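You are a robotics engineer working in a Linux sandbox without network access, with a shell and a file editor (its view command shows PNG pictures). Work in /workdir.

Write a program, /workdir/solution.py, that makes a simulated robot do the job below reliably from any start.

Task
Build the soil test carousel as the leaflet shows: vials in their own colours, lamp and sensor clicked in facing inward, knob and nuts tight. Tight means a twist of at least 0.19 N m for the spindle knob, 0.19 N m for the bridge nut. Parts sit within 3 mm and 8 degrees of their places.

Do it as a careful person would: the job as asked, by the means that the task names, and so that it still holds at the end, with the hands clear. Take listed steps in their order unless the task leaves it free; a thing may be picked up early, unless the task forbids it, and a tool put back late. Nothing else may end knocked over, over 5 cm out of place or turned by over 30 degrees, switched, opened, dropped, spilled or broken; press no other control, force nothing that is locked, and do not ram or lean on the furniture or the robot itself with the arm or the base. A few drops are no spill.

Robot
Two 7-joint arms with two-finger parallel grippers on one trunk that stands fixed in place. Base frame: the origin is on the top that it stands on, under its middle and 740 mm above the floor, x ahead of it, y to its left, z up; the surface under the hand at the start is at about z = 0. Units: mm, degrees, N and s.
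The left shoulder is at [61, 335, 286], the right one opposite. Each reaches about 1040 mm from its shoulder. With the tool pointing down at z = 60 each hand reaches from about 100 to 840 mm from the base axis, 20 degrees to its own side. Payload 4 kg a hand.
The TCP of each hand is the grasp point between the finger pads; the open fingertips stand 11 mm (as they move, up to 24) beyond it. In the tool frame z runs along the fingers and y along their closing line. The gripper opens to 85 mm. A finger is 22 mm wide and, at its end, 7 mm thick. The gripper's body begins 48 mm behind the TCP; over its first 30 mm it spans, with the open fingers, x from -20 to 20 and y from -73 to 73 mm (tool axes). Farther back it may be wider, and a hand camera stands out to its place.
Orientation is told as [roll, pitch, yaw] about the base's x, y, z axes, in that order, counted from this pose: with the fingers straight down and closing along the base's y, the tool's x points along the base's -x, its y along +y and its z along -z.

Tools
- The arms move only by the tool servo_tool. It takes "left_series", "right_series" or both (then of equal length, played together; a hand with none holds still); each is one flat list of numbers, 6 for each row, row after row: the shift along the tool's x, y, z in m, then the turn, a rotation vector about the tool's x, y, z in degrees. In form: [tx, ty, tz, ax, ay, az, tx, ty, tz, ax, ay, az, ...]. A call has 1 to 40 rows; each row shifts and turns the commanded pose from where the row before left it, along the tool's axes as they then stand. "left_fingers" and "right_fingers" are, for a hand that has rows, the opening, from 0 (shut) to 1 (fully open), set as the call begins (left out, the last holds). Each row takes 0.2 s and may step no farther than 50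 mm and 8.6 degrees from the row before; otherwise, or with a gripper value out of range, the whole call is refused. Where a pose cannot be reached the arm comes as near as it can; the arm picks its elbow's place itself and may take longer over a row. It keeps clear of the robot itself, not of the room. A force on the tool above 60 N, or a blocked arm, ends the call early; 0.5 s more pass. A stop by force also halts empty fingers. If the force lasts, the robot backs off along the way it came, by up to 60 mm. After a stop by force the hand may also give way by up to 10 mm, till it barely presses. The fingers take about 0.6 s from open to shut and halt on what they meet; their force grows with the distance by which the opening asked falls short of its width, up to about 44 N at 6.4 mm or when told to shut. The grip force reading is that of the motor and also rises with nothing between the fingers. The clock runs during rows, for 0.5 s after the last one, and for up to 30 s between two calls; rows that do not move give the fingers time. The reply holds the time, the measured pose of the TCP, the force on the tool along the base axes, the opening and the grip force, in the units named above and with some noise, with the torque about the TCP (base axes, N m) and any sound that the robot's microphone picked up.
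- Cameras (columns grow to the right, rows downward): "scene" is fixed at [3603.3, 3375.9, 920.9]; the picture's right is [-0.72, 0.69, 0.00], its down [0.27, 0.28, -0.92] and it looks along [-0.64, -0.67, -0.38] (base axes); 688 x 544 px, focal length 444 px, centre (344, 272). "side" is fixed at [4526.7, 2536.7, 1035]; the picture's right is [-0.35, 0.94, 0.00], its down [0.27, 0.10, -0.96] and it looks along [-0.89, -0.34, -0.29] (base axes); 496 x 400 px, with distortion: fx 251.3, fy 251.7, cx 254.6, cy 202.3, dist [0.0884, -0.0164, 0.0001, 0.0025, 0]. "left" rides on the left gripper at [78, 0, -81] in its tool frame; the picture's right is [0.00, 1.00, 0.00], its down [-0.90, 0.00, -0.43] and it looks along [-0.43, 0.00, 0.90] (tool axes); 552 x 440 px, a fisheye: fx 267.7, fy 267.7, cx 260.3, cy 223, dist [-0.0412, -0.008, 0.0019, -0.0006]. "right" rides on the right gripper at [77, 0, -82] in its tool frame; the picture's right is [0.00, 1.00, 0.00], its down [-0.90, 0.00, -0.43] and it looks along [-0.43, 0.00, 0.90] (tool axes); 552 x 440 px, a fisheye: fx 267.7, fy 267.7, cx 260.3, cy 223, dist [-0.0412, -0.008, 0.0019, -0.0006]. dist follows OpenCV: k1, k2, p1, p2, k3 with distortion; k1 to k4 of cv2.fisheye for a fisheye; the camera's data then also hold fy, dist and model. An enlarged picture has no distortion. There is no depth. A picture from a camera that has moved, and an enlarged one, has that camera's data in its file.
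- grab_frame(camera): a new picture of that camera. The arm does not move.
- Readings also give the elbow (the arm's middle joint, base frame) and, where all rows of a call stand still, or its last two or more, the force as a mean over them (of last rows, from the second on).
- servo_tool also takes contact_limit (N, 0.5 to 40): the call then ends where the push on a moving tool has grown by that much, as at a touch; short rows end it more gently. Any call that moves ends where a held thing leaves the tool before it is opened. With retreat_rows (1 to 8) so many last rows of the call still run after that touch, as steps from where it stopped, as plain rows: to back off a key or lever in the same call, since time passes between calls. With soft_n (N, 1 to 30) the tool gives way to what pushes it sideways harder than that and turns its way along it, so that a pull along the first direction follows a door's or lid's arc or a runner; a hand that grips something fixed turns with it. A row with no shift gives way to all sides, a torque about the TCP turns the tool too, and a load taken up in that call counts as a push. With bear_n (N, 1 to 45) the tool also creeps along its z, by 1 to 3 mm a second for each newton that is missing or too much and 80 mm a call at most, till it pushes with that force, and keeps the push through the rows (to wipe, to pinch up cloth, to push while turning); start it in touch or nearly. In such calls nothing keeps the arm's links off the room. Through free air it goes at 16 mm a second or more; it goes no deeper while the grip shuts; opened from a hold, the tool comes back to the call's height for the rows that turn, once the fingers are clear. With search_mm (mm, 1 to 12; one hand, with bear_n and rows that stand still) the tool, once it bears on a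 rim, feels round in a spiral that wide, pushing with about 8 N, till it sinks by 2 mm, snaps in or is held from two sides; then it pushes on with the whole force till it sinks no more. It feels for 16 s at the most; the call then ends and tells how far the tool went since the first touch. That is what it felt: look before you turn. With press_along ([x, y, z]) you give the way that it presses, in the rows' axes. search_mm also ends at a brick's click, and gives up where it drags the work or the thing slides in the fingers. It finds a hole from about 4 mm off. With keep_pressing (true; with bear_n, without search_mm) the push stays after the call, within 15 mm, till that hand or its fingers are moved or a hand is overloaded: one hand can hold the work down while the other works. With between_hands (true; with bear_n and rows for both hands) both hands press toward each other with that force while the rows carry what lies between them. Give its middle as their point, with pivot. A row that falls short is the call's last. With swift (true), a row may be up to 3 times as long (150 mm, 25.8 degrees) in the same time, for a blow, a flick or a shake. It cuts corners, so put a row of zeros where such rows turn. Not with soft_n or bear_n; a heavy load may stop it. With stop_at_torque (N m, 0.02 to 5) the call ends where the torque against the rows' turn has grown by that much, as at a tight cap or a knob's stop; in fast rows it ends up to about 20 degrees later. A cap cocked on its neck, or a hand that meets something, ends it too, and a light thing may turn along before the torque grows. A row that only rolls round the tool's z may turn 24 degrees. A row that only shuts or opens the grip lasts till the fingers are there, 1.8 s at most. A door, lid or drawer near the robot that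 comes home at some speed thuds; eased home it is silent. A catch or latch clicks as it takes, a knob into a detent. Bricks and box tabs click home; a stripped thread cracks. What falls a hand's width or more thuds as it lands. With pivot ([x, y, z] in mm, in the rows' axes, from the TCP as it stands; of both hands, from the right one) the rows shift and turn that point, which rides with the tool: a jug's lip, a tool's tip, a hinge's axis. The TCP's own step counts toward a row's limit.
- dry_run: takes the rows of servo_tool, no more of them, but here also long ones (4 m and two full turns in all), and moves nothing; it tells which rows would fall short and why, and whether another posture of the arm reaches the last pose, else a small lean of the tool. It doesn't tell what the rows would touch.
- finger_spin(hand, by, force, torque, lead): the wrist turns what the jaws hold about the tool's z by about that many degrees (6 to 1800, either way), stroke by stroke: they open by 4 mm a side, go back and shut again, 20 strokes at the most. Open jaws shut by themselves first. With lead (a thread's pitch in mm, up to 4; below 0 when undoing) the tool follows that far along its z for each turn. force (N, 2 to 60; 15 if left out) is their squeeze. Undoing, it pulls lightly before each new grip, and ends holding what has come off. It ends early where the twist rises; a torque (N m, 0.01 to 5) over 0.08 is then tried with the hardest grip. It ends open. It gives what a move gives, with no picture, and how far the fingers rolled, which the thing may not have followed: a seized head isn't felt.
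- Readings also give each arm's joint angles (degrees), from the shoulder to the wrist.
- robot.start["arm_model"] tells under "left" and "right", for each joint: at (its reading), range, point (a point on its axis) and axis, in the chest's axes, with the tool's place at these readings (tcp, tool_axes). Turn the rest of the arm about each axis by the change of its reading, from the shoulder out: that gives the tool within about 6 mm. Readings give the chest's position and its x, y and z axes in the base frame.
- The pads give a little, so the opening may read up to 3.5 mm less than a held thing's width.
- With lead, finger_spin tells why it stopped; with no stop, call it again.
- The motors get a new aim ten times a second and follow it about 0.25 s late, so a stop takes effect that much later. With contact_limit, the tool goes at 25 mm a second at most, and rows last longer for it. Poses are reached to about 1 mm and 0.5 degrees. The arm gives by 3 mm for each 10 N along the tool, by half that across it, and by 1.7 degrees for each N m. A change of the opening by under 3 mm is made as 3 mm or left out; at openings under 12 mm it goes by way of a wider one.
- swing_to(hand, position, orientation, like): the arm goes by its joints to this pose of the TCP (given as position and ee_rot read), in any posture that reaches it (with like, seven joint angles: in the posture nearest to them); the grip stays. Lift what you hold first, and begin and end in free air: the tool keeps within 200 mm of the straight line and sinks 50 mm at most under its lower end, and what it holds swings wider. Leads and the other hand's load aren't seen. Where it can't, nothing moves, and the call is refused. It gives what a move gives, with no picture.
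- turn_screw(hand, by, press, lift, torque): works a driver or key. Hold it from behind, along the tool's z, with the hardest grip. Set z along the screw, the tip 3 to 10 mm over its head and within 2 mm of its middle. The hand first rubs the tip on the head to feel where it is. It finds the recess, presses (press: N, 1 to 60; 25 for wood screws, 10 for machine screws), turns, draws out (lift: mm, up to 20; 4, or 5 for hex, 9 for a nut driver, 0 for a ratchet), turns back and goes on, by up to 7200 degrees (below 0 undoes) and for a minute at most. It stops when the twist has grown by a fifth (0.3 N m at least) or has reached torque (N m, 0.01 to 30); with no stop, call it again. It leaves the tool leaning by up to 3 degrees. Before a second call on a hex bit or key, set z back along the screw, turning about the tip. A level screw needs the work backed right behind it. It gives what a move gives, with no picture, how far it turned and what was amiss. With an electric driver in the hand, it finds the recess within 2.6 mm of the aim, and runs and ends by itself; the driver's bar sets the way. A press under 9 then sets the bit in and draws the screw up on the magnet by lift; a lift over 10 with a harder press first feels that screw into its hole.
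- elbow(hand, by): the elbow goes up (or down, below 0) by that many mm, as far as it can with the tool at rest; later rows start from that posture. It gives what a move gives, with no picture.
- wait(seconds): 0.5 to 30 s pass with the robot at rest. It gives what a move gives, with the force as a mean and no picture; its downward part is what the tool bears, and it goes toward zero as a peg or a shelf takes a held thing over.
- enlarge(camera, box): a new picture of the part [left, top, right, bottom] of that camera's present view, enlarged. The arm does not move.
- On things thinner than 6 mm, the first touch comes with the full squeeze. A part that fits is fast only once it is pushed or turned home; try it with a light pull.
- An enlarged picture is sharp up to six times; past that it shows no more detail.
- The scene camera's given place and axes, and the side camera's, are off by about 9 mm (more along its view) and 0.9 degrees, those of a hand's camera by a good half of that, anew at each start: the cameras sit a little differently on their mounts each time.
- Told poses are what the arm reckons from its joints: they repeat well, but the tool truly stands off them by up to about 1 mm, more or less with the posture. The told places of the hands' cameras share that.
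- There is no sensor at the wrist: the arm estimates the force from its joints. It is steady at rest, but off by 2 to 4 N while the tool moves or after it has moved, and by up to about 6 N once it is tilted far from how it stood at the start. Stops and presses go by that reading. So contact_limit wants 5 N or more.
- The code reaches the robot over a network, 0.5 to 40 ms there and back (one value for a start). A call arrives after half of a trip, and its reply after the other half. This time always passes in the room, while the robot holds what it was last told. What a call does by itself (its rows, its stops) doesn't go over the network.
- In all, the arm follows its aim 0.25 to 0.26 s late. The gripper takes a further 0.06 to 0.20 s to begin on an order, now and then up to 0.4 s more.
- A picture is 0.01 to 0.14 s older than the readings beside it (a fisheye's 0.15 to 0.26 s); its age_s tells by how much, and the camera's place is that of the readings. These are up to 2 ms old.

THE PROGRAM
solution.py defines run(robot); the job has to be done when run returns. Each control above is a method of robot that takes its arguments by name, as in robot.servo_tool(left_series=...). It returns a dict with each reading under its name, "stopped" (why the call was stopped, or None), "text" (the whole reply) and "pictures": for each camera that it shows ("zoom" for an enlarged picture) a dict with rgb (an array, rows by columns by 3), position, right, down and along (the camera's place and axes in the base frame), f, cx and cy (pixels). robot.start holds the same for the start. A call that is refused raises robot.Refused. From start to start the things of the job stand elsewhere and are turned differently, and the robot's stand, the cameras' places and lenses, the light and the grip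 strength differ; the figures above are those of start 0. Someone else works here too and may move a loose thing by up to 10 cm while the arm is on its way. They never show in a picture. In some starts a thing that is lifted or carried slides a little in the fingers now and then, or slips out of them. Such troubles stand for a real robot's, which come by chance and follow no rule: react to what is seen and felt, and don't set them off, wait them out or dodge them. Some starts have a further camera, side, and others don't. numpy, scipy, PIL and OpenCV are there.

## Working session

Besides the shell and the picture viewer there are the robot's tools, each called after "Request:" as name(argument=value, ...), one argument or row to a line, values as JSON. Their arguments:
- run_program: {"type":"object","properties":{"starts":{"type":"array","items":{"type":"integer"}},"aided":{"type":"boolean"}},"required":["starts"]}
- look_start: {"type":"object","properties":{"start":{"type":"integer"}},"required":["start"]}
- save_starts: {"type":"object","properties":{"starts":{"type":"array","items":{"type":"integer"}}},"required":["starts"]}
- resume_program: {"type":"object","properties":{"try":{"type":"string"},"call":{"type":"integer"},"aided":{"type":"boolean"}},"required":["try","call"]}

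Start 0 reads:
time_s: 0.0
left_position: [390.9, 496.4, 326.1]
left_ee_rot: [0.1, 0.0, 0.0]
left_ft_force: [-0.2, 0.2, 0.1]
left_moment: [-0.01, -0.03, 0.01]
left_width: 85.1
left_grip_force: 0.0
left_joint angles: [16.0, 10.7, 52.1, 94.9, -8.5, 78.6, -142.7]
left_elbow: [142.0, 315.0, 697.7]
right_position: [375.9, 12.9, 317.1]
right_ee_rot: [0.0, -0.1, 0.0]
right_ft_force: [-0.1, 0.0, 0.1]
right_moment: [0.0, -0.01, 0.0]
right_width: 85.1
right_grip_force: 0.0
right_joint angles: [47.6, 21.7, 0.6, 77.5, -0.2, 80.8, 133.0]
right_elbow: [168.9, -219.0, 677.0]
chest position: [-0.2, 0.1, 285.8]
chest axes: [[1.0, 0.0, 0.0], [0.0, 1.0, 0.0], [0.0, 0.0, 1.0]]
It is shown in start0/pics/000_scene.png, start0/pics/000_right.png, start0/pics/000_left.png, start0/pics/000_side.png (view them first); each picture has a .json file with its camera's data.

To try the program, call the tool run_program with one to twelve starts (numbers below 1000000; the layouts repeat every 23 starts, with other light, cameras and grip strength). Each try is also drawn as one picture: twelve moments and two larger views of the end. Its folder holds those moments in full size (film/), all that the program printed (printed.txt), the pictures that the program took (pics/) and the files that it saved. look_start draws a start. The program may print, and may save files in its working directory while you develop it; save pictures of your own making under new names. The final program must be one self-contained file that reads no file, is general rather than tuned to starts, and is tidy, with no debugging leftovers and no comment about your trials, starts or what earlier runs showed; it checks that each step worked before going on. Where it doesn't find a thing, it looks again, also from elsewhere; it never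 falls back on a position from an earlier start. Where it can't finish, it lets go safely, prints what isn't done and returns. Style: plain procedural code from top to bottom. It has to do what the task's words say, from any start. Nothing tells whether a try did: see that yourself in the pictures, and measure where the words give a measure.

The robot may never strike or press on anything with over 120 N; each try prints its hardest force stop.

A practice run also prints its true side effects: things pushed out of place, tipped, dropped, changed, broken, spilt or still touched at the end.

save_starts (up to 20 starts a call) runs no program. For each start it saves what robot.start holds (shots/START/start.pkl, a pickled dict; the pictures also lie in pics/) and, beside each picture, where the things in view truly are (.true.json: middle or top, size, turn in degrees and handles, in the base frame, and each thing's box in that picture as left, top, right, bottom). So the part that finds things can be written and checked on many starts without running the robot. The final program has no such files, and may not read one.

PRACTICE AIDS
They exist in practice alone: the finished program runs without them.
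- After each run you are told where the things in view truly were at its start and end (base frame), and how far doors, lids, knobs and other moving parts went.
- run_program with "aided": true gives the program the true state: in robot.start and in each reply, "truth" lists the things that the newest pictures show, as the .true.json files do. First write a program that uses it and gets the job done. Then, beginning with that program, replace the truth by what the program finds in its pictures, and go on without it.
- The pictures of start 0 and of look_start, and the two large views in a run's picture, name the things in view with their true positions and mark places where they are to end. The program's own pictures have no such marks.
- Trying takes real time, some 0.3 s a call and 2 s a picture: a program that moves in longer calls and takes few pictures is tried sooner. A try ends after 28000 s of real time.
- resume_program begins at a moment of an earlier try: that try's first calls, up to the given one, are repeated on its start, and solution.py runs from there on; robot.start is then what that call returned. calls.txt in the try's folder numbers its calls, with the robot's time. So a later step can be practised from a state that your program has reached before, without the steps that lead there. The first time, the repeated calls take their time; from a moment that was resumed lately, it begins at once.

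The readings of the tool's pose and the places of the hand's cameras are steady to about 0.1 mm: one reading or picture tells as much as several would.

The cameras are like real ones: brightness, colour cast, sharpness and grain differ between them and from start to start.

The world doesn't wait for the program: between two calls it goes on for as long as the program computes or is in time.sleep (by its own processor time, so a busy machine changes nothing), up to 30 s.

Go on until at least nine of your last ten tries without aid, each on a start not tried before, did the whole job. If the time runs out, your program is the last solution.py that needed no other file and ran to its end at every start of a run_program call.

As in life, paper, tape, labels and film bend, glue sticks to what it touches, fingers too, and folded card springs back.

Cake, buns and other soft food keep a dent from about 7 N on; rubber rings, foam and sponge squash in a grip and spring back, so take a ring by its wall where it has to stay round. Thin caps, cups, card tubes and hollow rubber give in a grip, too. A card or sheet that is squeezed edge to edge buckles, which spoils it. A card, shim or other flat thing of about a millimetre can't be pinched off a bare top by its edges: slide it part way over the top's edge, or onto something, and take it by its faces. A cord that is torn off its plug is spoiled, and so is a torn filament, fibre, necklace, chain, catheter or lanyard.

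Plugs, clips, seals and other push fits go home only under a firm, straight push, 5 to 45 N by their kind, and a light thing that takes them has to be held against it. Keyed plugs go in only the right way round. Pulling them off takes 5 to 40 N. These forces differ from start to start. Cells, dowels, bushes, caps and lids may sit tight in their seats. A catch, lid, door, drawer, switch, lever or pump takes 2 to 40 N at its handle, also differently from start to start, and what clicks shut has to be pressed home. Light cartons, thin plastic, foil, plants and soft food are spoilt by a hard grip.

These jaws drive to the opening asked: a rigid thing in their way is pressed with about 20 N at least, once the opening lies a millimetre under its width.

```bash
cd /workdir; ls -laR . | head -50; nproc; free -g; python3 -c "import cv2, numpy, scipy, sys; print(cv2.__version__, numpy.__version__, scipy.__version__, sys.version)"
```

```text
.:
total 16
drwxr-xr-x  4 agent agent 4096 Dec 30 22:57 .
drwxr-xr-x 22 root  root  4096 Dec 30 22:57 ..
drwxr-xr-x  2 agent agent 4096 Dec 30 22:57 pics
drwxr-xr-x  3 agent agent 4096 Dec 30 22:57 start0

./pics:
total 8
drwxr-xr-x 2 agent agent 4096 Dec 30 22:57 .
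drwxr-xr-x 4 agent agent 4096 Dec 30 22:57 ..

./start0:
total 12
drwxr-xr-x 3 agent agent 4096 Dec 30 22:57 .
drwxr-xr-x 4 agent agent 4096 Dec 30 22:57 ..
drwxr-xr-x 2 agent agent 4096 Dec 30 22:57 pics

./start0/pics:
total 1580
drwxr-xr-x 2 agent agent   4096 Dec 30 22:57 .
drwxr-xr-x 3 agent agent   4096 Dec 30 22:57 ..
-rw-r--r-- 1 agent agent    268 Jan  1  1970 000_left.json
-rw-r--r-- 1 agent agent 338747 Jan  1  1970 000_left.png
-rw-r--r-- 1 agent agent    267 Jan  1  1970 000_right.json
-rw-r--r-- 1 agent agent 368104 Jan  1  1970 000_right.png
-rw-r--r-- 1 agent agent    197 Jan  1  1970 000_scene.json
-rw-r--r-- 1 agent agent 573845 Jan  1  1970 000_scene.png
-rw-r--r-- 1 agent agent    275 Jan  1  1970 000_side.json
-rw-r--r-- 1 agent agent 304728 Jan  1  1970 000_side.png
2
               total        used        free      shared  buff/cache   available
Mem:               3           0           3           0           0           3
Swap:              0           0           0
4.12.0 2.3.5 1.16.1 3.13.15 (main, Aug  5 2026, 12:25:43) [GCC 15.3.0]
```

View /workdir/start0/pics/000_scene.png

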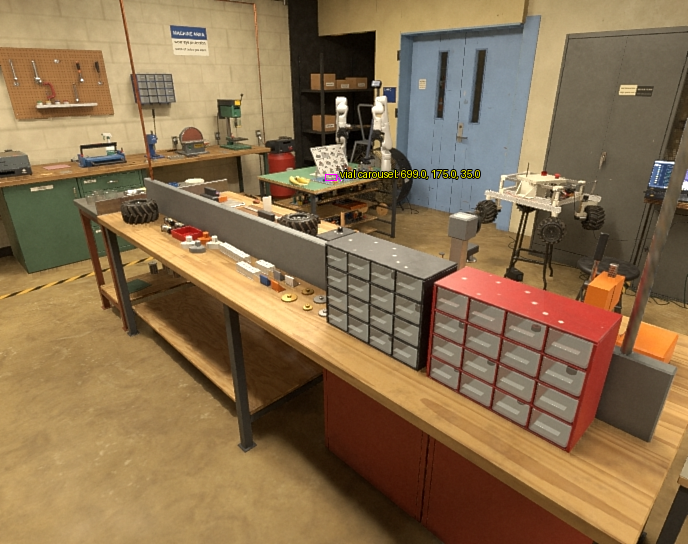

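View /workdir/start0/pics/000_right.png

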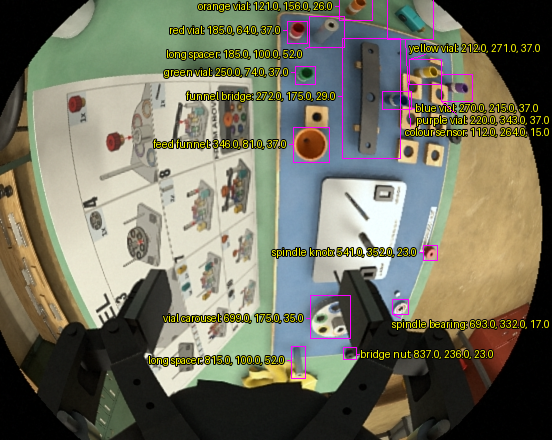

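View /workdir/start0/pics/000_left.png

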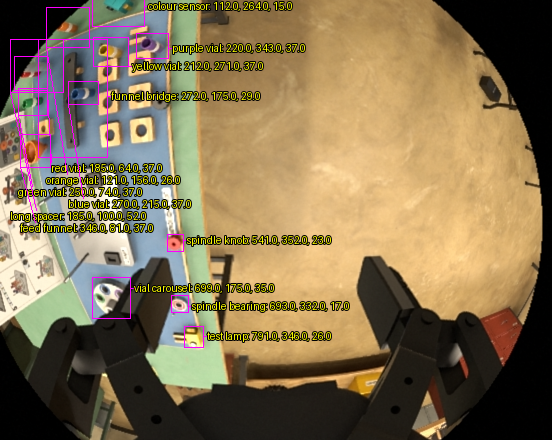

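View /workdir/start0/pics/000_side.png

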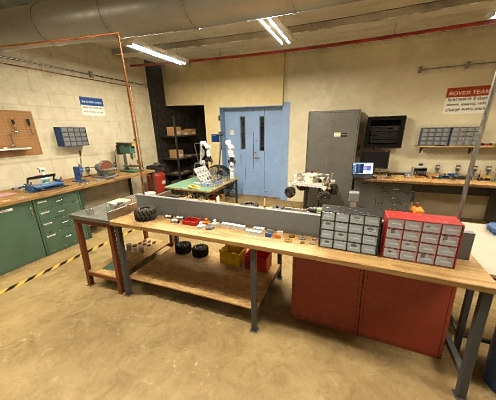

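Request:
save_starts(
  starts=[0,1,2,3,4,5,6,7,8,9,10,11],
)

```text
shots/0: start.pkl, pics/000_scene.true.json, pics/000_right.true.json, pics/000_left.true.json, pics/000_side.true.json
shots/1: start.pkl, pics/000_scene.true.json, pics/000_right.true.json, pics/000_left.true.json, pics/000_side.true.json
shots/2: start.pkl, pics/000_scene.true.json, pics/000_right.true.json, pics/000_left.true.json, pics/000_side.true.json
shots/3: start.pkl, pics/000_scene.true.json, pics/000_right.true.json, pics/000_left.true.json, pics/000_side.true.json
shots/4: start.pkl, pics/000_scene.true.json, pics/000_right.true.json, pics/000_left.true.json, pics/000_side.true.json
shots/5: start.pkl, pics/000_scene.true.json, pics/000_right.true.json, pics/000_left.true.json, pics/000_side.true.json
shots/6: start.pkl, pics/000_scene.true.json, pics/000_right.true.json, pics/000_left.true.json, pics/000_side.true.json
shots/7: start.pkl, pics/000_scene.true.json, pics/000_right.true.json, pics/000_left.true.json, pics/000_side.true.json
shots/8: start.pkl, pics/000_scene.true.json, pics/000_right.true.json, pics/000_left.true.json, pics/000_side.true.json
shots/9: start.pkl, pics/000_scene.true.json, pics/000_right.true.json, pics/000_left.true.json, pics/000_side.true.json
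shots/10: start.pkl, pics/000_scene.true.json, pics/000_right.true.json, pics/000_left.true.json, pics/000_side.true.json
shots/11: start.pkl, pics/000_scene.true.json, pics/000_right.true.json, pics/000_left.true.json, pics/000_side.true.json
```

```bash
cd /workdir; cat start0/pics/*.json; ls -R shots | head -40
```

```text
{"position": [312.7, 495.5, 407.9], "right": [0.0013, 1.0, 0.0007], "down": [0.9028, -0.0014, 0.4301], "along": [0.4301, 0.0002, -0.9028], "f": 267.7, "cx": 260.3, "cy": 223.0, "fy": 267.7, "dist": [-0.0412, -0.008, 0.0019, -0.0006], "model": "fisheye", "age_s": 0.24}{"position": [298.7, 13.1, 400.1], "right": [0.0015, 1.0, 0.0001], "down": [0.9024, -0.0014, 0.431], "along": [0.431, -0.0006, -0.9024], "f": 267.7, "cx": 260.3, "cy": 223.0, "fy": 267.7, "dist": [-0.0412, -0.008, 0.0019, -0.0006], "model": "fisheye", "age_s": 0.191}{"position": [3603.3, 3375.9, 920.9], "right": [-0.7214, 0.6925, 0.0], "down": [0.2654, 0.2765, -0.9237], "along": [-0.6396, -0.6663, -0.3832], "f": 443.6, "cx": 344.0, "cy": 272.0, "age_s": 0.045}{"position": [4526.7, 2536.7, 1035.0], "right": [-0.3536, 0.9354, 0.0], "down": [0.274, 0.1036, -0.9561], "along": [-0.8944, -0.3381, -0.2929], "f": 251.3, "cx": 254.6, "cy": 202.3, "fy": 251.7, "dist": [0.0884, -0.0164, 0.0001, 0.0025, 0], "model": "radial", "age_s": 0.076}shots:
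0
1
10
11
2
3
4
5
6
7
8
9

shots/0:
pics
start.pkl

shots/0/pics:
000_left.json
000_left.png
000_left.true.json
000_right.json
000_right.png
000_right.true.json
000_scene.json
000_scene.png
000_scene.true.json
000_side.json
000_side.png
000_side.true.json

shots/1:
pics
start.pkl

shots/1/pics:
000_left.json
000_left.png
000_left.true.json
```

Request:
save_starts(
  starts=[12,13,14,15,16,17,18,19,20,21,22],
)

```text
shots/12: start.pkl, pics/000_scene.true.json, pics/000_right.true.json, pics/000_left.true.json, pics/000_side.true.json
shots/13: start.pkl, pics/000_scene.true.json, pics/000_right.true.json, pics/000_left.true.json, pics/000_side.true.json
shots/14: start.pkl, pics/000_scene.true.json, pics/000_right.true.json, pics/000_left.true.json, pics/000_side.true.json
shots/15: start.pkl, pics/000_scene.true.json, pics/000_right.true.json, pics/000_left.true.json, pics/000_side.true.json
shots/16: start.pkl, pics/000_scene.true.json, pics/000_right.true.json, pics/000_left.true.json, pics/000_side.true.json
shots/17: start.pkl, pics/000_scene.true.json, pics/000_right.true.json, pics/000_left.true.json, pics/000_side.true.json
shots/18: start.pkl, pics/000_scene.true.json, pics/000_right.true.json, pics/000_left.true.json, pics/000_side.true.json
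shots/19: start.pkl, pics/000_scene.true.json, pics/000_right.true.json, pics/000_left.true.json, pics/000_side.true.json
shots/20: start.pkl, pics/000_scene.true.json, pics/000_right.true.json, pics/000_left.true.json, pics/000_side.true.json
shots/21: start.pkl, pics/000_scene.true.json, pics/000_right.true.json, pics/000_left.true.json, pics/000_side.true.json
shots/22: start.pkl, pics/000_scene.true.json, pics/000_right.true.json, pics/000_left.true.json, pics/000_side.true.json
```

```bash
cd /workdir; cat shots/0/pics/000_right.true.json; echo; python3 -c "
import pickle
d=pickle.load(open('shots/0/start.pkl','rb'))
for k,v in d.items():
    if k=='pictures':
        for c,p in v.items(): print(c,{a:(b.shape if a=='rgb' else b) for a,b in p.items()})
    else: print(k,':',v)
"
```

```text
{"time_s": 0.0, "things": [{"name": "spindle bearing", "centre": [693.0, 332.0, 17.0], "size": [33.0, 33.0, 12.0], "yaw": 111.0, "tilt": 0, "foot_top_z": [11.0, 23.0], "box": [392, 299, 408, 314]}, {"name": "vial carousel", "centre": [699.0, 175.0, 35.0], "size": [110.0, 110.0, 48.0], "yaw": -14.0, "tilt": 0, "foot_top_z": [11.0, 59.0], "box": [310, 295, 350, 338]}, {"name": "red vial", "centre": [185.0, 64.0, 37.0], "size": [18.0, 18.0, 52.0], "yaw": -105.0, "tilt": 0, "foot_top_z": [11.0, 63.0], "box": [287, 21, 307, 43]}, {"name": "orange vial", "centre": [121.0, 156.0, 26.0], "size": [18.0, 18.0, 52.0], "yaw": 77.0, "tilt": 0, "foot_top_z": [0.0, 52.0], "box": [339, -7, 372, 20]}, {"name": "yellow vial", "centre": [212.0, 271.0, 37.0], "size": [18.0, 18.0, 52.0], "yaw": -15.0, "tilt": 0, "foot_top_z": [11.0, 63.0], "box": [409, 59, 441, 84]}, {"name": "green vial", "centre": [250.0, 74.0, 37.0], "size": [18.0, 18.0, 52.0], "yaw": -65.0, "tilt": 0, "foot_top_z": [11.0, 63.0],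 "box": [295, 66, 315, 84]}, {"name": "blue vial", "centre": [270.0, 215.0, 37.0], "size": [18.0, 18.0, 52.0], "yaw": 154.0, "tilt": 0, "foot_top_z": [11.0, 63.0], "box": [382, 91, 411, 109]}, {"name": "purple vial", "centre": [220.0, 343.0, 37.0], "size": [18.0, 18.0, 52.0], "yaw": -99.0, "tilt": 0, "foot_top_z": [11.0, 63.0], "box": [441, 74, 472, 101]}, {"name": "long spacer", "centre": [815.0, 100.0, 52.0], "size": [18.0, 18.0, 81.0], "yaw": 180.0, "tilt": 0, "foot_top_z": [11.0, 92.0], "box": [291, 346, 305, 378]}, {"name": "long spacer", "centre": [185.0, 100.0, 52.0], "size": [18.0, 18.0, 81.0], "yaw": 180.0, "tilt": 0, "foot_top_z": [11.0, 92.0], "box": [309, 16, 344, 47]}, {"name": "funnel bridge", "centre": [272.0, 175.0, 29.0], "size": [176.0, 28.0, 8.0], "yaw": -180.0, "tilt": 0, "foot_top_z": [25.0, 33.0], "box": [342, 38, 400, 158]}, {"name": "feed funnel", "centre": [346.0, 81.0, 37.0], "size": [44.0, 44.0, 52.0], "yaw": -148.0, "tilt": 0, "foot_top_z": [11.0, 63.0], "box": [293, 127, 329, 162]}, {"name": "spindle knob", "centre": [541.0, 352.0, 23.0], "size": [25.0, 25.0, 24.0], "yaw": -57.0, "tilt": 0, "foot_top_z": [11.0, 35.0], "box": [423, 245, 437, 260]}, {"name": "test lamp", "centre": [791.0, 346.0, 26.0], "size": [29.0, 30.0, 52.0], "yaw": -163.0, "tilt": 90, "foot_top_z": [11.0, 40.0]}, {"name": "colour sensor", "centre": [112.0, 264.0, 15.0], "size": [29.0, 30.0, 52.0], "yaw": 140.0, "tilt": 90, "foot_top_z": [0.0, 30.0], "box": [387, -2, 433, 39]}, {"name": "bridge nut", "centre": [837.0, 236.0, 23.0], "size": [25.0, 25.0, 24.0], "yaw": -163.0, "tilt": 0, "foot_top_z": [11.0, 35.0], "box": [343, 347, 356, 359]}]}
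stopped : None
text : time_s: 0.0
left_position: [390.9, 496.4, 326.1]
left_ee_rot: [0.1, 0.0, 0.0]
left_ft_force: [-0.2, 0.2, 0.1]
left_moment: [-0.01, -0.03, 0.01]
left_width: 85.1
left_grip_force: 0.0
left_joint angles: [16.0, 10.7, 52.1, 94.9, -8.5, 78.6, -142.7]
left_elbow: [142.0, 315.0, 697.7]
right_position: [375.9, 12.9, 317.1]
right_ee_rot: [0.0, -0.1, 0.0]
right_ft_force: [-0.1, 0.0, 0.1]
right_moment: [0.0, -0.01, 0.0]
right_width: 85.1
right_grip_force: 0.0
right_joint angles: [47.6, 21.7, 0.6, 77.5, -0.2, 80.8, 133.0]
right_elbow: [168.9, -219.0, 677.0]
chest position: [-0.2, 0.1, 285.8]
chest axes: [[1.0, 0.0, 0.0], [0.0, 1.0, 0.0], [0.0, 0.0, 1.0]]
time_s : 0.0
left_position : [390.9, 496.4, 326.1]
left_ee_rot : [0.1, 0.0, 0.0]
left_ft_force : [-0.2, 0.2, 0.1]
left_moment : [-0.01, -0.03, 0.01]
left_width : 85.1
left_grip_force : 0.0
left_joint angles : [16.0, 10.7, 52.1, 94.9, -8.5, 78.6, -142.7]
left_elbow : [142.0, 315.0, 697.7]
right_position : [375.9, 12.9, 317.1]
right_ee_rot : [0.0, -0.1, 0.0]
right_ft_force : [-0.1, 0.0, 0.1]
right_moment : [0.0, -0.01, 0.0]
right_width : 85.1
right_grip_force : 0.0
right_joint angles : [47.6, 21.7, 0.6, 77.5, -0.2, 80.8, 133.0]
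right_elbow : [168.9, -219.0, 677.0]
chest position : [-0.2, 0.1, 285.8]
chest axes : [[1.0, 0.0, 0.0], [0.0, 1.0, 0.0], [0.0, 0.0, 1.0]]
scene {'position': array([3603.3, 3375.9,  920.9]), 'right': array([-0.7214,  0.6925,  0.    ]), 'down': array([ 0.2654,  0.2765, -0.9237]), 'along': array([-0.6396, -0.6663, -0.3832]), 'f': 443.6, 'cx': 344.0, 'cy': 272.0, 'age_s': 0.045, 'rgb': (544, 688, 3)}
right {'position': array([298.7,  13.1, 400.1]), 'right': array([1.5e-03, 1.0e+00, 1.0e-04]), 'down': array([ 0.9024, -0.0014,  0.431 ]), 'along': array([ 4.310e-01, -6.000e-04, -9.024e-01]), 'f': 267.7, 'cx': 260.3, 'cy': 223.0, 'fy': 267.7, 'dist': array([-0.0412, -0.008 ,  0.0019, -0.0006]), 'model': 'fisheye', 'age_s': 0.191, 'rgb': (440, 552, 3)}
left {'position': array([312.7, 495.5, 407.9]), 'right': array([1.3e-03, 1.0e+00, 7.0e-04]), 'down': array([ 0.9028, -0.0014,  0.4301]), 'along': array([ 4.301e-01,  2.000e-04, -9.028e-01]), 'f': 267.7, 'cx': 260.3, 'cy': 223.0, 'fy': 267.7, 'dist': array([-0.0412, -0.008 ,  0.0019, -0.0006]), 'model': 'fisheye', 'age_s': 0.24, 'rgb': (440, 552, 3)}
side {'position': array([4526.7, 2536.7, 1035. ]), 'right': array([-0.3536,  0.9354,  0.    ]), 'down': array([ 0.274 ,  0.1036, -0.9561]), 'along': array([-0.8944, -0.3381, -0.2929]), 'f': 251.3, 'cx': 254.6, 'cy': 202.3, 'fy': 251.7, 'dist': array([ 0.0884, -0.0164,  0.0001,  0.0025,  0.    ]), 'model': 'radial', 'age_s': 0.076, 'rgb': (400, 496, 3)}
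arm_model : {'left': {'at': [16.01, 10.65, 52.09, 94.89, -8.52, 78.59, -142.74], 'range': [[-175.0, 175.0], [-126.0, 126.0], [-175.0, 175.0], [2.0, 145.0], [-175.0, 175.0], [-117.0, 117.0], [-175.0, 175.0]], 'point': [[60.0, 330.0, -128.3], [61.5, 335.2, 0.0], [100.6, 330.6, 206.8], [141.7, 314.7, 412.6], [307.9, 433.4, 370.6], [390.6, 496.2, 349.8], [390.8, 496.2, 182.3]], 'axis': [[0.0, 0.0, -1.0], [0.2758, 0.9612, 0.0], [0.1777, -0.051, 0.9828], [-0.5758, 0.8045, 0.1458], [0.78, 0.594, -0.1969], [-0.6057, 0.7957, 0.0006], [0.0003, 0.001, -1.0]], 'slides': [False, False, False, False, False, False, False], 'tcp': [390.8, 496.3, 40.3], 'tool_axes': [[-1.0, -0.0003, -0.0003], [-0.0003, 1.0, 0.001], [0.0003, 0.001, -1.0]]}, 'right': {'at': [47.6, 21.72, 0.61, 77.45, -0.19, 80.79, 132.99], 'range': [[-175.0, 175.0], [-126.0, 126.0], [-175.0, 175.0], [2.0, 145.0], [-175.0, 175.0], [-117.0, 117.0], [-175.0, 175.0]], 'point': [[60.0, -330.0, -128.3], [64.0, -333.6, 0.0], [121.2, -280.4, 195.5], [169.0, -218.6, 390.9], [304.7, -63.8, 357.7], [375.9, 12.8, 340.8], [375.9, 12.9, 173.3]], 'axis': [[0.0, 0.0, 1.0], [-0.7385, 0.6743, 0.0], [-0.2495, -0.2733, -0.929], [-0.7317, 0.6816, -0.0039], [-0.6733, -0.722, 0.1593], [-0.7314, 0.682, -0.0007], [-0.001, 0.0, 1.0]], 'slides': [False, False, False, False, False, False, False], 'tcp': [376.0, 13.0, 31.3], 'tool_axes': [[-1.0, 0.0002, -0.001], [0.0002, 1.0, 0.0001], [0.001, 0.0, -1.0]]}}
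```

```bash
cd /workdir; cat > truth_table.py <<'E'
import json,glob,pickle,sys
for s in range(23):
    d=pickle.load(open(f'shots/{s}/start.pkl','rb'))
    print('== start',s,'L',d['left_position'],d['left_ee_rot'],'R',d['right_position'],d['right_ee_rot'],list(d['pictures']),d['chest position'])
    seen={}
    for f in glob.glob(f'shots/{s}/pics/*.true.json'):
        for t in json.load(open(f))['things']:
            seen[(t['name'],tuple(t['centre']))]=t
    for k,t in sorted(seen.items()):
        print('   ',t['name'],t['centre'],t['size'],t['yaw'],t['tilt'],t['foot_top_z'],{a:b for a,b in t.items() if a not in('name','centre','size','yaw','tilt','foot_top_z','box')} or '')
E
python3 truth_table.py | head -220
```

```text
== start 0 L [390.9, 496.4, 326.1] [0.1, 0.0, 0.0] R [375.9, 12.9, 317.1] [0.0, -0.1, 0.0] ['scene', 'right', 'left', 'side'] [-0.2, 0.1, 285.8]
    blue vial [270.0, 215.0, 37.0] [18.0, 18.0, 52.0] 154.0 0 [11.0, 63.0] 
    bridge nut [837.0, 236.0, 23.0] [25.0, 25.0, 24.0] -163.0 0 [11.0, 35.0] 
    colour sensor [112.0, 264.0, 15.0] [29.0, 30.0, 52.0] 140.0 90 [0.0, 30.0] 
    feed funnel [346.0, 81.0, 37.0] [44.0, 44.0, 52.0] -148.0 0 [11.0, 63.0] 
    funnel bridge [272.0, 175.0, 29.0] [176.0, 28.0, 8.0] -180.0 0 [25.0, 33.0] 
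    green vial [250.0, 74.0, 37.0] [18.0, 18.0, 52.0] -65.0 0 [11.0, 63.0] 
    long spacer [185.0, 100.0, 52.0] [18.0, 18.0, 81.0] 180.0 0 [11.0, 92.0] 
    long spacer [815.0, 100.0, 52.0] [18.0, 18.0, 81.0] 180.0 0 [11.0, 92.0] 
    orange vial [121.0, 156.0, 26.0] [18.0, 18.0, 52.0] 77.0 0 [0.0, 52.0] 
    purple vial [220.0, 343.0, 37.0] [18.0, 18.0, 52.0] -99.0 0 [11.0, 63.0] 
    red vial [185.0, 64.0, 37.0] [18.0, 18.0, 52.0] -105.0 0 [11.0, 63.0] 
    spindle bearing [693.0, 332.0, 17.0] [33.0, 33.0, 12.0] 111.0 0 [11.0, 23.0] 
    spindle knob [541.0, 352.0, 23.0] [25.0, 25.0, 24.0] -57.0 0 [11.0, 35.0] 
    test lamp [791.0, 346.0, 26.0] [29.0, 30.0, 52.0] -163.0 90 [11.0, 40.0] 
    vial carousel [699.0, 175.0, 35.0] [110.0, 110.0, 48.0] -14.0 0 [11.0, 59.0] 
    yellow vial [212.0, 271.0, 37.0] [18.0, 18.0, 52.0] -15.0 0 [11.0, 63.0] 
== start 1 L [543.0, 29.9, 300.7] [0.0, 0.0, 0.0] R [421.2, -443.1, 359.2] [0.0, 0.0, -0.1] ['scene', 'right', 'left', 'side'] [0.0, 0.0, 285.6]
    blue vial [622.0, -17.0, 37.0] [18.0, 18.0, 52.0] -21.0 0 [11.0, 63.0] 
    bridge nut [696.0, -544.0, 23.0] [25.0, 25.0, 24.0] -117.0 0 [11.0, 35.0] 
    colour sensor [663.0, 145.0, 24.0] [29.0, 30.0, 52.0] -50.0 78 [4.0, 44.0] 
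    feed funnel [483.0, 174.0, 26.0] [44.0, 44.0, 52.0] 162.0 0 [0.0, 52.0] 
    funnel bridge [575.0, 28.0, 29.0] [176.0, 28.0, 8.0] 90.0 0 [25.0, 33.0] 
    green vial [643.0, 102.0, 37.0] [18.0, 18.0, 52.0] -103.0 0 [11.0, 63.0] 
    long spacer [500.0, -515.0, 52.0] [18.0, 18.0, 81.0] 90.0 0 [11.0, 92.0] 
    long spacer [500.0, 115.0, 52.0] [18.0, 18.0, 81.0] 90.0 0 [11.0, 92.0] 
    orange vial [465.0, 64.0, 37.0] [18.0, 18.0, 52.0] -36.0 0 [11.0, 63.0] 
    purple vial [501.0, 29.0, 37.0] [18.0, 18.0, 52.0] 152.0 0 [11.0, 63.0] 
    red vial [612.0, 198.0, 26.0] [18.0, 18.0, 52.0] 146.0 0 [0.0, 52.0] 
    spindle bearing [774.0, -296.0, 12.0] [33.0, 33.0, 12.0] -174.0 22 [0.0, 24.0] 
    spindle knob [517.0, -559.0, 23.0] [25.0, 25.0, 24.0] -135.0 0 [11.0, 35.0] 
    test lamp [657.0, -422.0, 26.0] [29.0, 30.0, 52.0] -110.0 90 [11.0, 40.0] 
    vial carousel [538.0, -397.0, 35.0] [110.0, 110.0, 48.0] -15.0 0 [11.0, 59.0] 
    yellow vial [457.0, -45.0, 37.0] [18.0, 18.0, 52.0] 9.0 0 [11.0, 63.0] 
== start 2 L [439.8, 447.1, 360.1] [0.0, 0.0, 0.1] R [375.3, -11.2, 317.8] [-0.1, 0.0, 0.1] ['scene', 'right', 'left', 'side'] [-0.1, 0.1, 286.0]
    blue vial [258.0, 71.0, 37.0] [18.0, 18.0, 52.0] -180.0 0 [11.0, 63.0] 
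    bridge nut [732.0, 346.0, 23.0] [25.0, 25.0, 24.0] -176.0 0 [11.0, 35.0] 
    colour sensor [137.0, 207.0, 20.0] [29.0, 30.0, 52.0] -180.0 107 [-3.0, 44.0] 
    feed funnel [355.0, 98.0, 26.0] [44.0, 44.0, 52.0] -103.0 66 [-9.0, 61.0] 
    funnel bridge [272.0, 175.0, 29.0] [176.0, 28.0, 8.0] -180.0 0 [25.0, 33.0] 
    green vial [365.0, 353.0, 37.0] [18.0, 18.0, 52.0] -16.0 0 [11.0, 63.0] 
    long spacer [185.0, 100.0, 52.0] [18.0, 18.0, 81.0] -180.0 0 [11.0, 92.0] 
    long spacer [815.0, 100.0, 52.0] [18.0, 18.0, 81.0] -180.0 0 [11.0, 92.0] 
    orange vial [360.0, 224.0, 37.0] [18.0, 18.0, 52.0] -145.0 0 [11.0, 63.0] 
    purple vial [211.0, 255.0, 37.0] [18.0, 18.0, 52.0] 25.0 0 [11.0, 63.0] 
    red vial [153.0, 48.0, 37.0] [18.0, 18.0, 52.0] 73.0 0 [11.0, 63.0] 
    spindle bearing [672.0, 263.0, 17.0] [33.0, 33.0, 12.0] 142.0 0 [11.0, 23.0] 
    spindle knob [564.0, 334.0, 23.0] [25.0, 25.0, 24.0] -82.0 0 [11.0, 35.0] 
    test lamp [746.0, 287.0, 26.0] [29.0, 30.0, 52.0] -145.0 90 [11.0, 40.0] 
    vial carousel [719.0, 115.0, 35.0] [110.0, 110.0, 48.0] 172.0 0 [11.0, 59.0] 
    yellow vial [171.0, 388.0, 9.0] [18.0, 18.0, 52.0] 173.0 89 [-4.0, 21.0] 
== start 3 L [478.9, 257.9, 253.6] [0.0, 0.0, 0.0] R [481.9, -250.9, 281.9] [0.1, 0.0, 0.0] ['scene', 'right', 'left', 'side'] [0.1, -0.0, 285.7]
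    blue vial [141.0, 215.0, 26.0] [18.0, 18.0, 52.0] -122.0 0 [0.0, 52.0] 
    bridge nut [795.0, -265.0, 12.0] [25.0, 25.0, 24.0] -68.0 0 [0.0, 24.0] 
    colour sensor [389.0, 127.0, 26.0] [29.0, 30.0, 52.0] -122.0 90 [11.0, 41.0] 
    feed funnel [455.0, 246.0, 37.0] [44.0, 44.0, 52.0] 70.0 0 [11.0, 63.0] 
    funnel bridge [316.0, 143.0, 29.0] [176.0, 28.0, 8.0] 135.0 0 [25.0, 33.0] 
    green vial [399.0, 310.0, 37.0] [18.0, 18.0, 52.0] 56.0 0 [11.0, 63.0] 
    long spacer [202.0, 152.0, 52.0] [18.0, 18.0, 81.0] 135.0 0 [11.0, 92.0] 
    long spacer [647.0, -294.0, 52.0] [18.0, 18.0, 81.0] 135.0 0 [11.0, 92.0] 
    orange vial [330.0, 35.0, 37.0] [18.0, 18.0, 52.0] -159.0 0 [11.0, 63.0] 
    purple vial [291.0, 321.0, 26.0] [18.0, 18.0, 52.0] -89.0 0 [0.0, 52.0] 
    red vial [297.0, 267.0, 37.0] [18.0, 18.0, 52.0] -118.0 0 [11.0, 63.0] 
    spindle bearing [569.0, 170.0, 12.0] [33.0, 33.0, 12.0] -34.0 23 [-1.0, 25.0] 
    spindle knob [700.0, -277.0, 23.0] [25.0, 25.0, 24.0] 38.0 0 [11.0, 35.0] 
    test lamp [845.0, -220.0, 15.0] [29.0, 30.0, 52.0] 177.0 90 [0.0, 29.0] 
    vial carousel [573.0, -184.0, 35.0] [110.0, 110.0, 48.0] 160.0 0 [11.0, 59.0] 
    yellow vial [188.0, 191.0, 37.0] [18.0, 18.0, 52.0] 148.0 0 [11.0, 63.0] 
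== start 4 L [497.0, 219.8, 287.7] [0.0, 0.0, 0.0] R [432.9, -155.5, 303.5] [0.1, -0.1, 0.0] ['scene', 'right', 'left', 'side'] [0.1, -0.1, 285.7]
    blue vial [561.0, 274.0, 26.0] [18.0, 18.0, 52.0] -34.0 0 [0.0, 52.0] 
    bridge nut [733.0, -359.0, 23.0] [25.0, 25.0, 24.0] 2.0 0 [11.0, 35.0] 
    colour sensor [683.0, 95.0, 37.0] [29.0, 30.0, 52.0] 180.0 29 [7.0, 66.0] 
    feed funnel [674.0, 276.0, 26.0] [44.0, 44.0, 52.0] 22.0 0 [0.0, 52.0] 
    funnel bridge [575.0, 128.0, 29.0] [176.0, 28.0, 8.0] 90.0 0 [25.0, 33.0] 
    green vial [662.0, 208.0, 37.0] [18.0, 18.0, 52.0] -125.0 0 [11.0, 63.0] 
    long spacer [500.0, -415.0, 52.0] [18.0, 18.0, 81.0] 90.0 0 [11.0, 92.0] 
    long spacer [500.0, 215.0, 52.0] [18.0, 18.0, 81.0] 90.0 0 [11.0, 92.0] 
    orange vial [503.0, 37.0, 37.0] [18.0, 18.0, 52.0] -8.0 0 [11.0, 63.0] 
    purple vial [453.0, 34.0, 37.0] [18.0, 18.0, 52.0] -27.0 0 [11.0, 63.0] 
    red vial [475.0, 259.0, 37.0] [18.0, 18.0, 52.0] -152.0 0 [11.0, 63.0] 
    spindle bearing [715.0, 14.0, 17.0] [33.0, 33.0, 12.0] -43.0 0 [11.0, 23.0] 
    spindle knob [751.0, -277.0, 23.0] [25.0, 25.0, 24.0] 161.0 0 [11.0, 35.0] 
    test lamp [648.0, -504.0, 15.0] [29.0, 30.0, 52.0] 174.0 90 [0.0, 29.0] 
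    vial carousel [744.0, -171.0, 35.0] [110.0, 110.0, 48.0] -165.0 0 [11.0, 59.0] 
    yellow vial [619.0, 32.0, 37.0] [18.0, 18.0, 52.0] -161.0 0 [11.0, 63.0] 
== start 5 L [415.2, 196.3, 315.8] [0.0, 0.1, 0.0] R [503.2, -206.4, 255.3] [0.0, -0.1, -0.1] ['scene', 'right', 'left', 'side'] [0.1, -0.1, 285.8]
    blue vial [434.0, 231.0, 37.0] [18.0, 18.0, 52.0] 99.0 0 [11.0, 63.0] 
    bridge nut [558.0, -321.0, 23.0] [25.0, 25.0, 24.0] 48.0 0 [11.0, 35.0] 
    colour sensor [372.0, 329.0, 15.0] [29.0, 30.0, 52.0] 90.0 81 [-7.0, 37.0] 
    feed funnel [462.0, 359.0, 26.0] [44.0, 44.0, 52.0] -23.0 0 [0.0, 52.0] 
    funnel bridge [475.0, 178.0, 29.0] [176.0, 28.0, 8.0] 90.0 0 [25.0, 33.0] 
    green vial [513.0, 151.0, 37.0] [18.0, 18.0, 52.0] -117.0 0 [11.0, 63.0] 
    long spacer [400.0, -365.0, 52.0] [18.0, 18.0, 81.0] 90.0 0 [11.0, 92.0] 
    long spacer [400.0, 265.0, 52.0] [18.0, 18.0, 81.0] 90.0 0 [11.0, 92.0] 
    orange vial [607.0, 343.0, 9.0] [18.0, 18.0, 52.0] -178.0 89 [-2.0, 20.0] 
    purple vial [373.0, 201.0, 37.0] [18.0, 18.0, 52.0] 136.0 0 [11.0, 63.0] 
    red vial [348.0, 252.0, 37.0] [18.0, 18.0, 52.0] -37.0 0 [11.0, 63.0] 
    spindle bearing [674.0, 27.0, 12.0] [33.0, 33.0, 12.0] 168.0 22 [-1.0, 25.0] 
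    spindle knob [438.0, -360.0, 23.0] [25.0, 25.0, 24.0] -168.0 0 [11.0, 35.0] 
    test lamp [490.0, -366.0, 26.0] [29.0, 30.0, 52.0] 3.0 90 [11.0, 40.0] 
    vial carousel [425.0, -235.0, 35.0] [110.0, 110.0, 48.0] 115.0 0 [11.0, 59.0] 
    yellow vial [693.0, 139.0, 9.0] [18.0, 18.0, 52.0] -91.0 89 [-4.0, 22.0] 
== start 6 L [400.7, 224.3, 315.9] [0.0, 0.0, 0.0] R [438.5, -137.8, 330.8] [-0.1, 0.0, -0.2] ['scene', 'right', 'left', 'side'] [0.1, 0.0, 285.8]
    blue vial [417.0, 133.0, 37.0] [18.0, 18.0, 52.0] 94.0 0 [11.0, 63.0] 
    bridge nut [601.0, -255.0, 23.0] [25.0, 25.0, 24.0] -33.0 0 [11.0, 35.0] 
    colour sensor [616.0, 396.0, 16.0] [29.0, 30.0, 52.0] 136.0 90 [-5.0, 37.0] 
    feed funnel [367.0, 158.0, 37.0] [44.0, 44.0, 52.0] -178.0 0 [11.0, 63.0] 
    funnel bridge [475.0, 228.0, 29.0] [176.0, 28.0, 8.0] 90.0 0 [25.0, 33.0] 
    green vial [580.0, 318.0, 37.0] [18.0, 18.0, 52.0] -115.0 0 [11.0, 63.0] 
    long spacer [400.0, -315.0, 52.0] [18.0, 18.0, 81.0] 90.0 0 [11.0, 92.0] 
    long spacer [400.0, 315.0, 52.0] [18.0, 18.0, 81.0] 90.0 0 [11.0, 92.0] 
    orange vial [470.0, 394.0, 26.0] [18.0, 18.0, 52.0] -177.0 0 [0.0, 52.0] 
    purple vial [526.0, 163.0, 37.0] [18.0, 18.0, 52.0] -149.0 0 [11.0, 63.0] 
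    red vial [409.0, 260.0, 37.0] [18.0, 18.0, 52.0] 157.0 0 [11.0, 63.0] 
    spindle bearing [654.0, -157.0, 17.0] [33.0, 33.0, 12.0] 4.0 0 [11.0, 23.0] 
    spindle knob [625.0, 6.0, 23.0] [25.0, 25.0, 24.0] -46.0 0 [11.0, 35.0] 
    test lamp [649.0, -351.0, 26.0] [29.0, 30.0, 52.0] -64.0 90 [11.0, 40.0] 
    vial carousel [413.0, -206.0, 35.0] [110.0, 110.0, 48.0] -21.0 0 [11.0, 59.0] 
    yellow vial [520.0, 198.0, 37.0] [18.0, 18.0, 52.0] 92.0 0 [11.0, 63.0] 
== start 7 L [441.6, 128.3, 252.8] [0.0, 0.0, 0.0] R [473.1, -386.1, 353.5] [-0.1, -0.1, 0.0] ['scene', 'right', 'left', 'side'] [-0.1, -0.1, 285.8]
    blue vial [507.0, 229.0, 9.0] [18.0, 18.0, 52.0] -14.0 89 [-2.0, 20.0] 
    bridge nut [656.0, -491.0, 23.0] [25.0, 25.0, 24.0] -170.0 0 [11.0, 35.0] 
    colour sensor [673.0, 182.0, 14.0] [29.0, 30.0, 52.0] -53.0 86 [-2.0, 31.0] 
    feed funnel [465.0, -53.0, 37.0] [44.0, 44.0, 52.0] -5.0 0 [11.0, 63.0] 
    funnel bridge [575.0, 28.0, 29.0] [176.0, 28.0, 8.0] 90.0 0 [25.0, 33.0] 
    green vial [565.0, 205.0, 26.0] [18.0, 18.0, 52.0] 167.0 0 [0.0, 52.0] 
    long spacer [500.0, -515.0, 52.0] [18.0, 18.0, 81.0] 90.0 0 [11.0, 92.0] 
    long spacer [500.0, 115.0, 52.0] [18.0, 18.0, 81.0] 90.0 0 [11.0, 92.0] 
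    orange vial [795.0, -9.0, 9.0] [18.0, 18.0, 52.0] -86.0 89 [-4.0, 22.0] 
    purple vial [467.0, 89.0, 37.0] [18.0, 18.0, 52.0] 137.0 0 [11.0, 63.0] 
    red vial [658.0, 121.0, 37.0] [18.0, 18.0, 52.0] 44.0 0 [11.0, 63.0] 
    spindle bearing [759.0, -75.0, 17.0] [33.0, 33.0, 12.0] 34.0 0 [11.0, 23.0] 
    spindle knob [659.0, -395.0, 23.0] [25.0, 25.0, 24.0] -82.0 0 [11.0, 35.0] 
    test lamp [692.0, -591.0, 15.0] [29.0, 30.0, 52.0] -74.0 90 [0.0, 30.0] 
    vial carousel [525.0, -385.0, 35.0] [110.0, 110.0, 48.0] 115.0 0 [11.0, 59.0] 
    yellow vial [532.0, 76.0, 37.0] [18.0, 18.0, 52.0] 29.0 0 [11.0, 63.0] 
== start 8 L [463.9, 283.4, 346.9] [0.0, 0.0, 0.0] R [452.9, -82.8, 263.5] [0.0, -0.1, 0.0] ['scene', 'right', 'left', 'side'] [-0.1, -0.2, 285.9]
    blue vial [465.0, 251.0, 37.0] [18.0, 18.0, 52.0] 71.0 0 [11.0, 63.0] 
    bridge nut [713.0, -108.0, 23.0] [25.0, 25.0, 24.0] -168.0 0 [11.0, 35.0] 
    colour sensor [428.0, 341.0, 15.0] [29.0, 30.0, 52.0] 72.0 90 [0.0, 30.0] 
    feed funnel [250.0, 76.0, 37.0] [44.0, 44.0, 52.0] -68.0 0 [11.0, 63.0] 
    funnel bridge [316.0, 143.0, 29.0] [176.0, 28.0, 8.0] 135.0 0 [25.0, 33.0] 
    green vial [335.0, 370.0, 26.0] [18.0, 18.0, 52.0] -172.0 0 [0.0, 52.0] 
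    long spacer [202.0, 152.0, 52.0] [18.0, 18.0, 81.0] 135.0 0 [11.0, 92.0] 
    long spacer [647.0, -294.0, 52.0] [18.0, 18.0, 81.0] 135.0 0 [11.0, 92.0] 
    orange vial [423.0, 190.0, 37.0] [18.0, 18.0, 52.0] 146.0 0 [11.0, 63.0] 
    purple vial [182.0, 108.0, 37.0] [18.0, 18.0, 52.0] -10.0 0 [11.0, 63.0] 
    red vial [151.0, 187.0, 26.0] [18.0, 18.0, 52.0] -2.0 0 [0.0, 52.0] 
    spindle bearing [496.0, 163.0, 17.0] [33.0, 33.0, 12.0] -44.0 0 [11.0, 23.0] 
    spindle knob [649.0, -44.0, 23.0] [25.0, 25.0, 24.0] 69.0 0 [11.0, 35.0] 
    test lamp [752.0, -287.0, 15.0] [29.0, 30.0, 52.0] -35.0 90 [0.0, 30.0] 
    vial carousel [596.0, -204.0, 35.0] [110.0, 110.0, 48.0] 105.0 0 [11.0, 59.0] 
    yellow vial [286.0, 348.0, 26.0] [18.0, 18.0, 52.0] 154.0 0 [0.0, 52.0] 
== start 9 L [457.0, 55.3, 363.1] [-0.1, -0.1, 0.0] R [461.5, -287.5, 323.7] [0.0, -0.1, -0.1] ['scene', 'right', 'left', 'side'] [-0.1, 0.1, 285.8]
    blue vial [738.0, 117.0, 37.0] [18.0, 18.0, 52.0] -138.0 0 [11.0, 63.0] 
    bridge nut [692.0, -602.0, 12.0] [25.0, 25.0, 24.0] -174.0 0 [0.0, 24.0] 
    colour sensor [780.0, 62.0, 17.0] [29.0, 30.0, 52.0] 0.0 73 [-8.0, 43.0] 
    feed funnel [475.0, -50.0, 37.0] [44.0, 44.0, 52.0] -156.0 0 [11.0, 63.0] 
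    funnel bridge [575.0, 28.0, 29.0] [176.0, 28.0, 8.0] 90.0 0 [25.0, 33.0] 
    green vial [623.0, 83.0, 37.0] [18.0, 18.0, 52.0] -14.0 0 [11.0, 63.0] 
    long spacer [500.0, -515.0, 52.0] [18.0, 18.0, 81.0] 90.0 0 [11.0, 92.0] 
    long spacer [500.0, 115.0, 52.0] [18.0, 18.0, 81.0] 90.0 0 [11.0, 92.0] 
    orange vial [715.0, -50.0, 37.0] [18.0, 18.0, 52.0] 90.0 0 [11.0, 63.0] 
    purple vial [476.0, 59.0, 37.0] [18.0, 18.0, 52.0] 64.0 0 [11.0, 63.0] 
    red vial [770.0, -3.0, 26.0] [18.0, 18.0, 52.0] 127.0 0 [0.0, 52.0] 
    spindle bearing [768.0, -304.0, 14.0] [33.0, 33.0, 12.0] 67.0 30 [-3.0, 30.0] 
    spindle knob [730.0, -194.0, 23.0] [25.0, 25.0, 24.0] 11.0 0 [11.0, 35.0] 
    test lamp [582.0, -553.0, 26.0] [29.0, 30.0, 52.0] -111.0 90 [11.0, 40.0] 
    vial carousel [525.0, -385.0, 35.0] [110.0, 110.0, 48.0] 115.0 0 [11.0, 59.0] 
    yellow vial [768.0, 175.0, 26.0] [18.0, 18.0, 52.0] -81.0 0 [0.0, 52.0] 
== start 10 L [381.7, 496.2, 320.3] [0.0, 0.0, 0.0] R [373.6, 45.2, 352.5] [0.0, 0.0, 0.0] ['scene', 'right', 'left', 'side'] [0.1, 0.2, 285.7]
    blue vial [107.0, 152.0, 26.0] [18.0, 18.0, 52.0] 172.0 0 [0.0, 52.0] 
    bridge nut [900.0, 347.0, 12.0] [25.0, 25.0, 24.0] 167.0 0 [0.0, 24.0] 
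    colour sensor [102.0, 234.0, 13.0] [29.0, 30.0, 52.0] 24.0 78 [-7.0, 33.0] 
    feed funnel [133.0, 63.0, 26.0] [44.0, 44.0, 52.0] 1.0 0 [0.0, 52.0] 
    funnel bridge [272.0, 175.0, 29.0] [176.0, 28.0, 8.0] -180.0 0 [25.0, 33.0] 
    green vial [144.0, 387.0, 9.0] [18.0, 18.0, 52.0] -174.0 89 [-2.0, 20.0] 
    long spacer [185.0, 100.0, 52.0] [18.0, 18.0, 81.0] -180.0 0 [11.0, 92.0] 
    long spacer [815.0, 100.0, 52.0] [18.0, 18.0, 81.0] -180.0 0 [11.0, 92.0] 
    orange vial [223.0, 345.0, 37.0] [18.0, 18.0, 52.0] 101.0 0 [11.0, 63.0] 
    purple vial [145.0, 176.0, 37.0] [18.0, 18.0, 52.0] 34.0 0 [11.0, 63.0] 
    red vial [343.0, 127.0, 37.0] [18.0, 18.0, 52.0] -70.0 0 [11.0, 63.0] 
    spindle bearing [513.0, 69.0, 17.0] [33.0, 33.0, 12.0] -112.0 0 [11.0, 23.0] 
    spindle knob [792.0, 369.0, 12.0] [25.0, 25.0, 24.0] 52.0 0 [0.0, 24.0] 
    test lamp [883.0, 207.0, 15.0] [29.0, 30.0, 52.0] -102.0 90 [0.0, 29.0] 
    vial carousel [715.0, 119.0, 35.0] [110.0, 110.0, 48.0] -176.0 0 [11.0, 59.0] 
    yellow vial [247.0, 68.0, 37.0] [18.0, 18.0, 52.0] -1.0 0 [11.0, 63.0] 
== start 11 L [536.5, 86.1, 269.8] [0.0, 0.0, 0.0] R [423.5, -341.3, 309.4] [0.0, -0.1, -0.2] ['scene', 'right', 'left', 'side'] [-0.0, 0.1, 285.9]
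    blue vial [786.0, -36.0, 9.0] [18.0, 18.0, 52.0] -90.0 89 [-2.0, 20.0] 
    bridge nut [584.0, -553.0, 23.0] [25.0, 25.0, 24.0] 104.0 0 [11.0, 35.0] 
    colour sensor [676.0, 121.0, 25.0] [29.0, 30.0, 52.0] -162.0 81 [4.0, 45.0] 
    feed funnel [610.0, 199.0, 26.0] [44.0, 44.0, 52.0] 143.0 0 [0.0, 52.0] 
    funnel bridge [575.0, 28.0, 29.0] [176.0, 28.0, 8.0] 90.0 0 [25.0, 33.0] 
    green vial [747.0, 70.0, 37.0] [18.0, 18.0, 52.0] 178.0 0 [11.0, 63.0] 
    long spacer [500.0, -515.0, 52.0] [18.0, 18.0, 81.0] 90.0 0 [11.0, 92.0] 
    long spacer [500.0, 115.0, 52.0] [18.0, 18.0, 81.0] 90.0 0 [11.0, 92.0] 
    orange vial [461.0, 21.0, 37.0] [18.0, 18.0, 52.0] -111.0 0 [11.0, 63.0] 
    purple vial [622.0, 68.0, 37.0] [18.0, 18.0, 52.0] -27.0 0 [11.0, 63.0] 
    red vial [739.0, 180.0, 26.0] [18.0, 18.0, 52.0] 164.0 0 [0.0, 52.0] 
    spindle bearing [693.0, -204.0, 17.0] [33.0, 33.0, 12.0] 95.0 0 [11.0, 23.0] 
    spindle knob [728.0, -265.0, 23.0] [25.0, 25.0, 24.0] 124.0 0 [11.0, 35.0] 
    test lamp [736.0, -603.0, 15.0] [29.0, 30.0, 52.0] 155.0 90 [0.0, 29.0] 
    vial carousel [525.0, -385.0, 35.0] [110.0, 110.0, 48.0] 115.0 0 [11.0, 59.0] 
    yellow vial [505.0, 77.0, 37.0] [18.0, 18.0, 52.0] -72.0 0 [11.0, 63.0] 
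== start 12 L [369.0, 74.8, 326.1] [0.0, 0.0, 0.1] R [441.3, -317.9, 332.6] [0.0, -0.1, 0.0] ['scene', 'right', 'left', 'side'] [-0.0, 0.0, 285.7]
    blue vial [709.0, 30.0, 37.0] [18.0, 18.0, 52.0] 176.0 0 [11.0, 63.0] 
    bridge nut [573.0, -466.0, 23.0] [25.0, 25.0, 24.0] -45.0 0 [11.0, 35.0] 
    colour sensor [700.0, 117.0, 24.0] [29.0, 30.0, 52.0] -88.0 78 [4.0, 44.0] 
    feed funnel [422.0, 101.0, 37.0] [44.0, 44.0, 52.0] -153.0 0 [11.0, 63.0] 
    funnel bridge [525.0, 78.0, 29.0] [176.0, 28.0, 8.0] 90.0 0 [25.0, 33.0] 
    green vial [487.0, 146.0, 37.0] [18.0, 18.0, 52.0] 72.0 0 [11.0, 63.0] 
    long spacer [450.0, -465.0, 52.0] [18.0, 18.0, 81.0] 90.0 0 [11.0, 92.0] 
    long spacer [450.0, 165.0, 52.0] [18.0, 18.0, 81.0] 90.0 0 [11.0, 92.0] 
    orange vial [674.0, 227.0, 26.0] [18.0, 18.0, 52.0] -105.0 0 [0.0, 52.0] 
    purple vial [482.0, 222.0, 26.0] [18.0, 18.0, 52.0] 54.0 0 [0.0, 52.0] 
    red vial [576.0, 78.0, 37.0] [18.0, 18.0, 52.0] -95.0 0 [11.0, 63.0] 
    spindle bearing [708.0, -312.0, 17.0] [33.0, 33.0, 12.0] -61.0 0 [11.0, 23.0] 
    spindle knob [683.0, -126.0, 23.0] [25.0, 25.0, 24.0] -49.0 0 [11.0, 35.0] 
    test lamp [675.0, -538.0, 15.0] [29.0, 30.0, 52.0] 92.0 90 [0.0, 29.0] 
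    vial carousel [475.0, -335.0, 35.0] [110.0, 110.0, 48.0] 115.0 0 [11.0, 59.0] 
```

```bash
cd /workdir; python3 -c "
from PIL import Image
for g in range(4):
    W=Image.new('RGB',(552*4,440*3))
    for i,s in enumerate(range(g*6,min(23,g*6+6))):
        for j,c in enumerate(['right','left']):
            W.paste(Image.open(f'shots/{s}/pics/000_{c}.png'),(552*((i%2)*2+j),440*(i//2)))
    W.save(f'pics/starts{g}.png')
"
```

```text
(no output)
```

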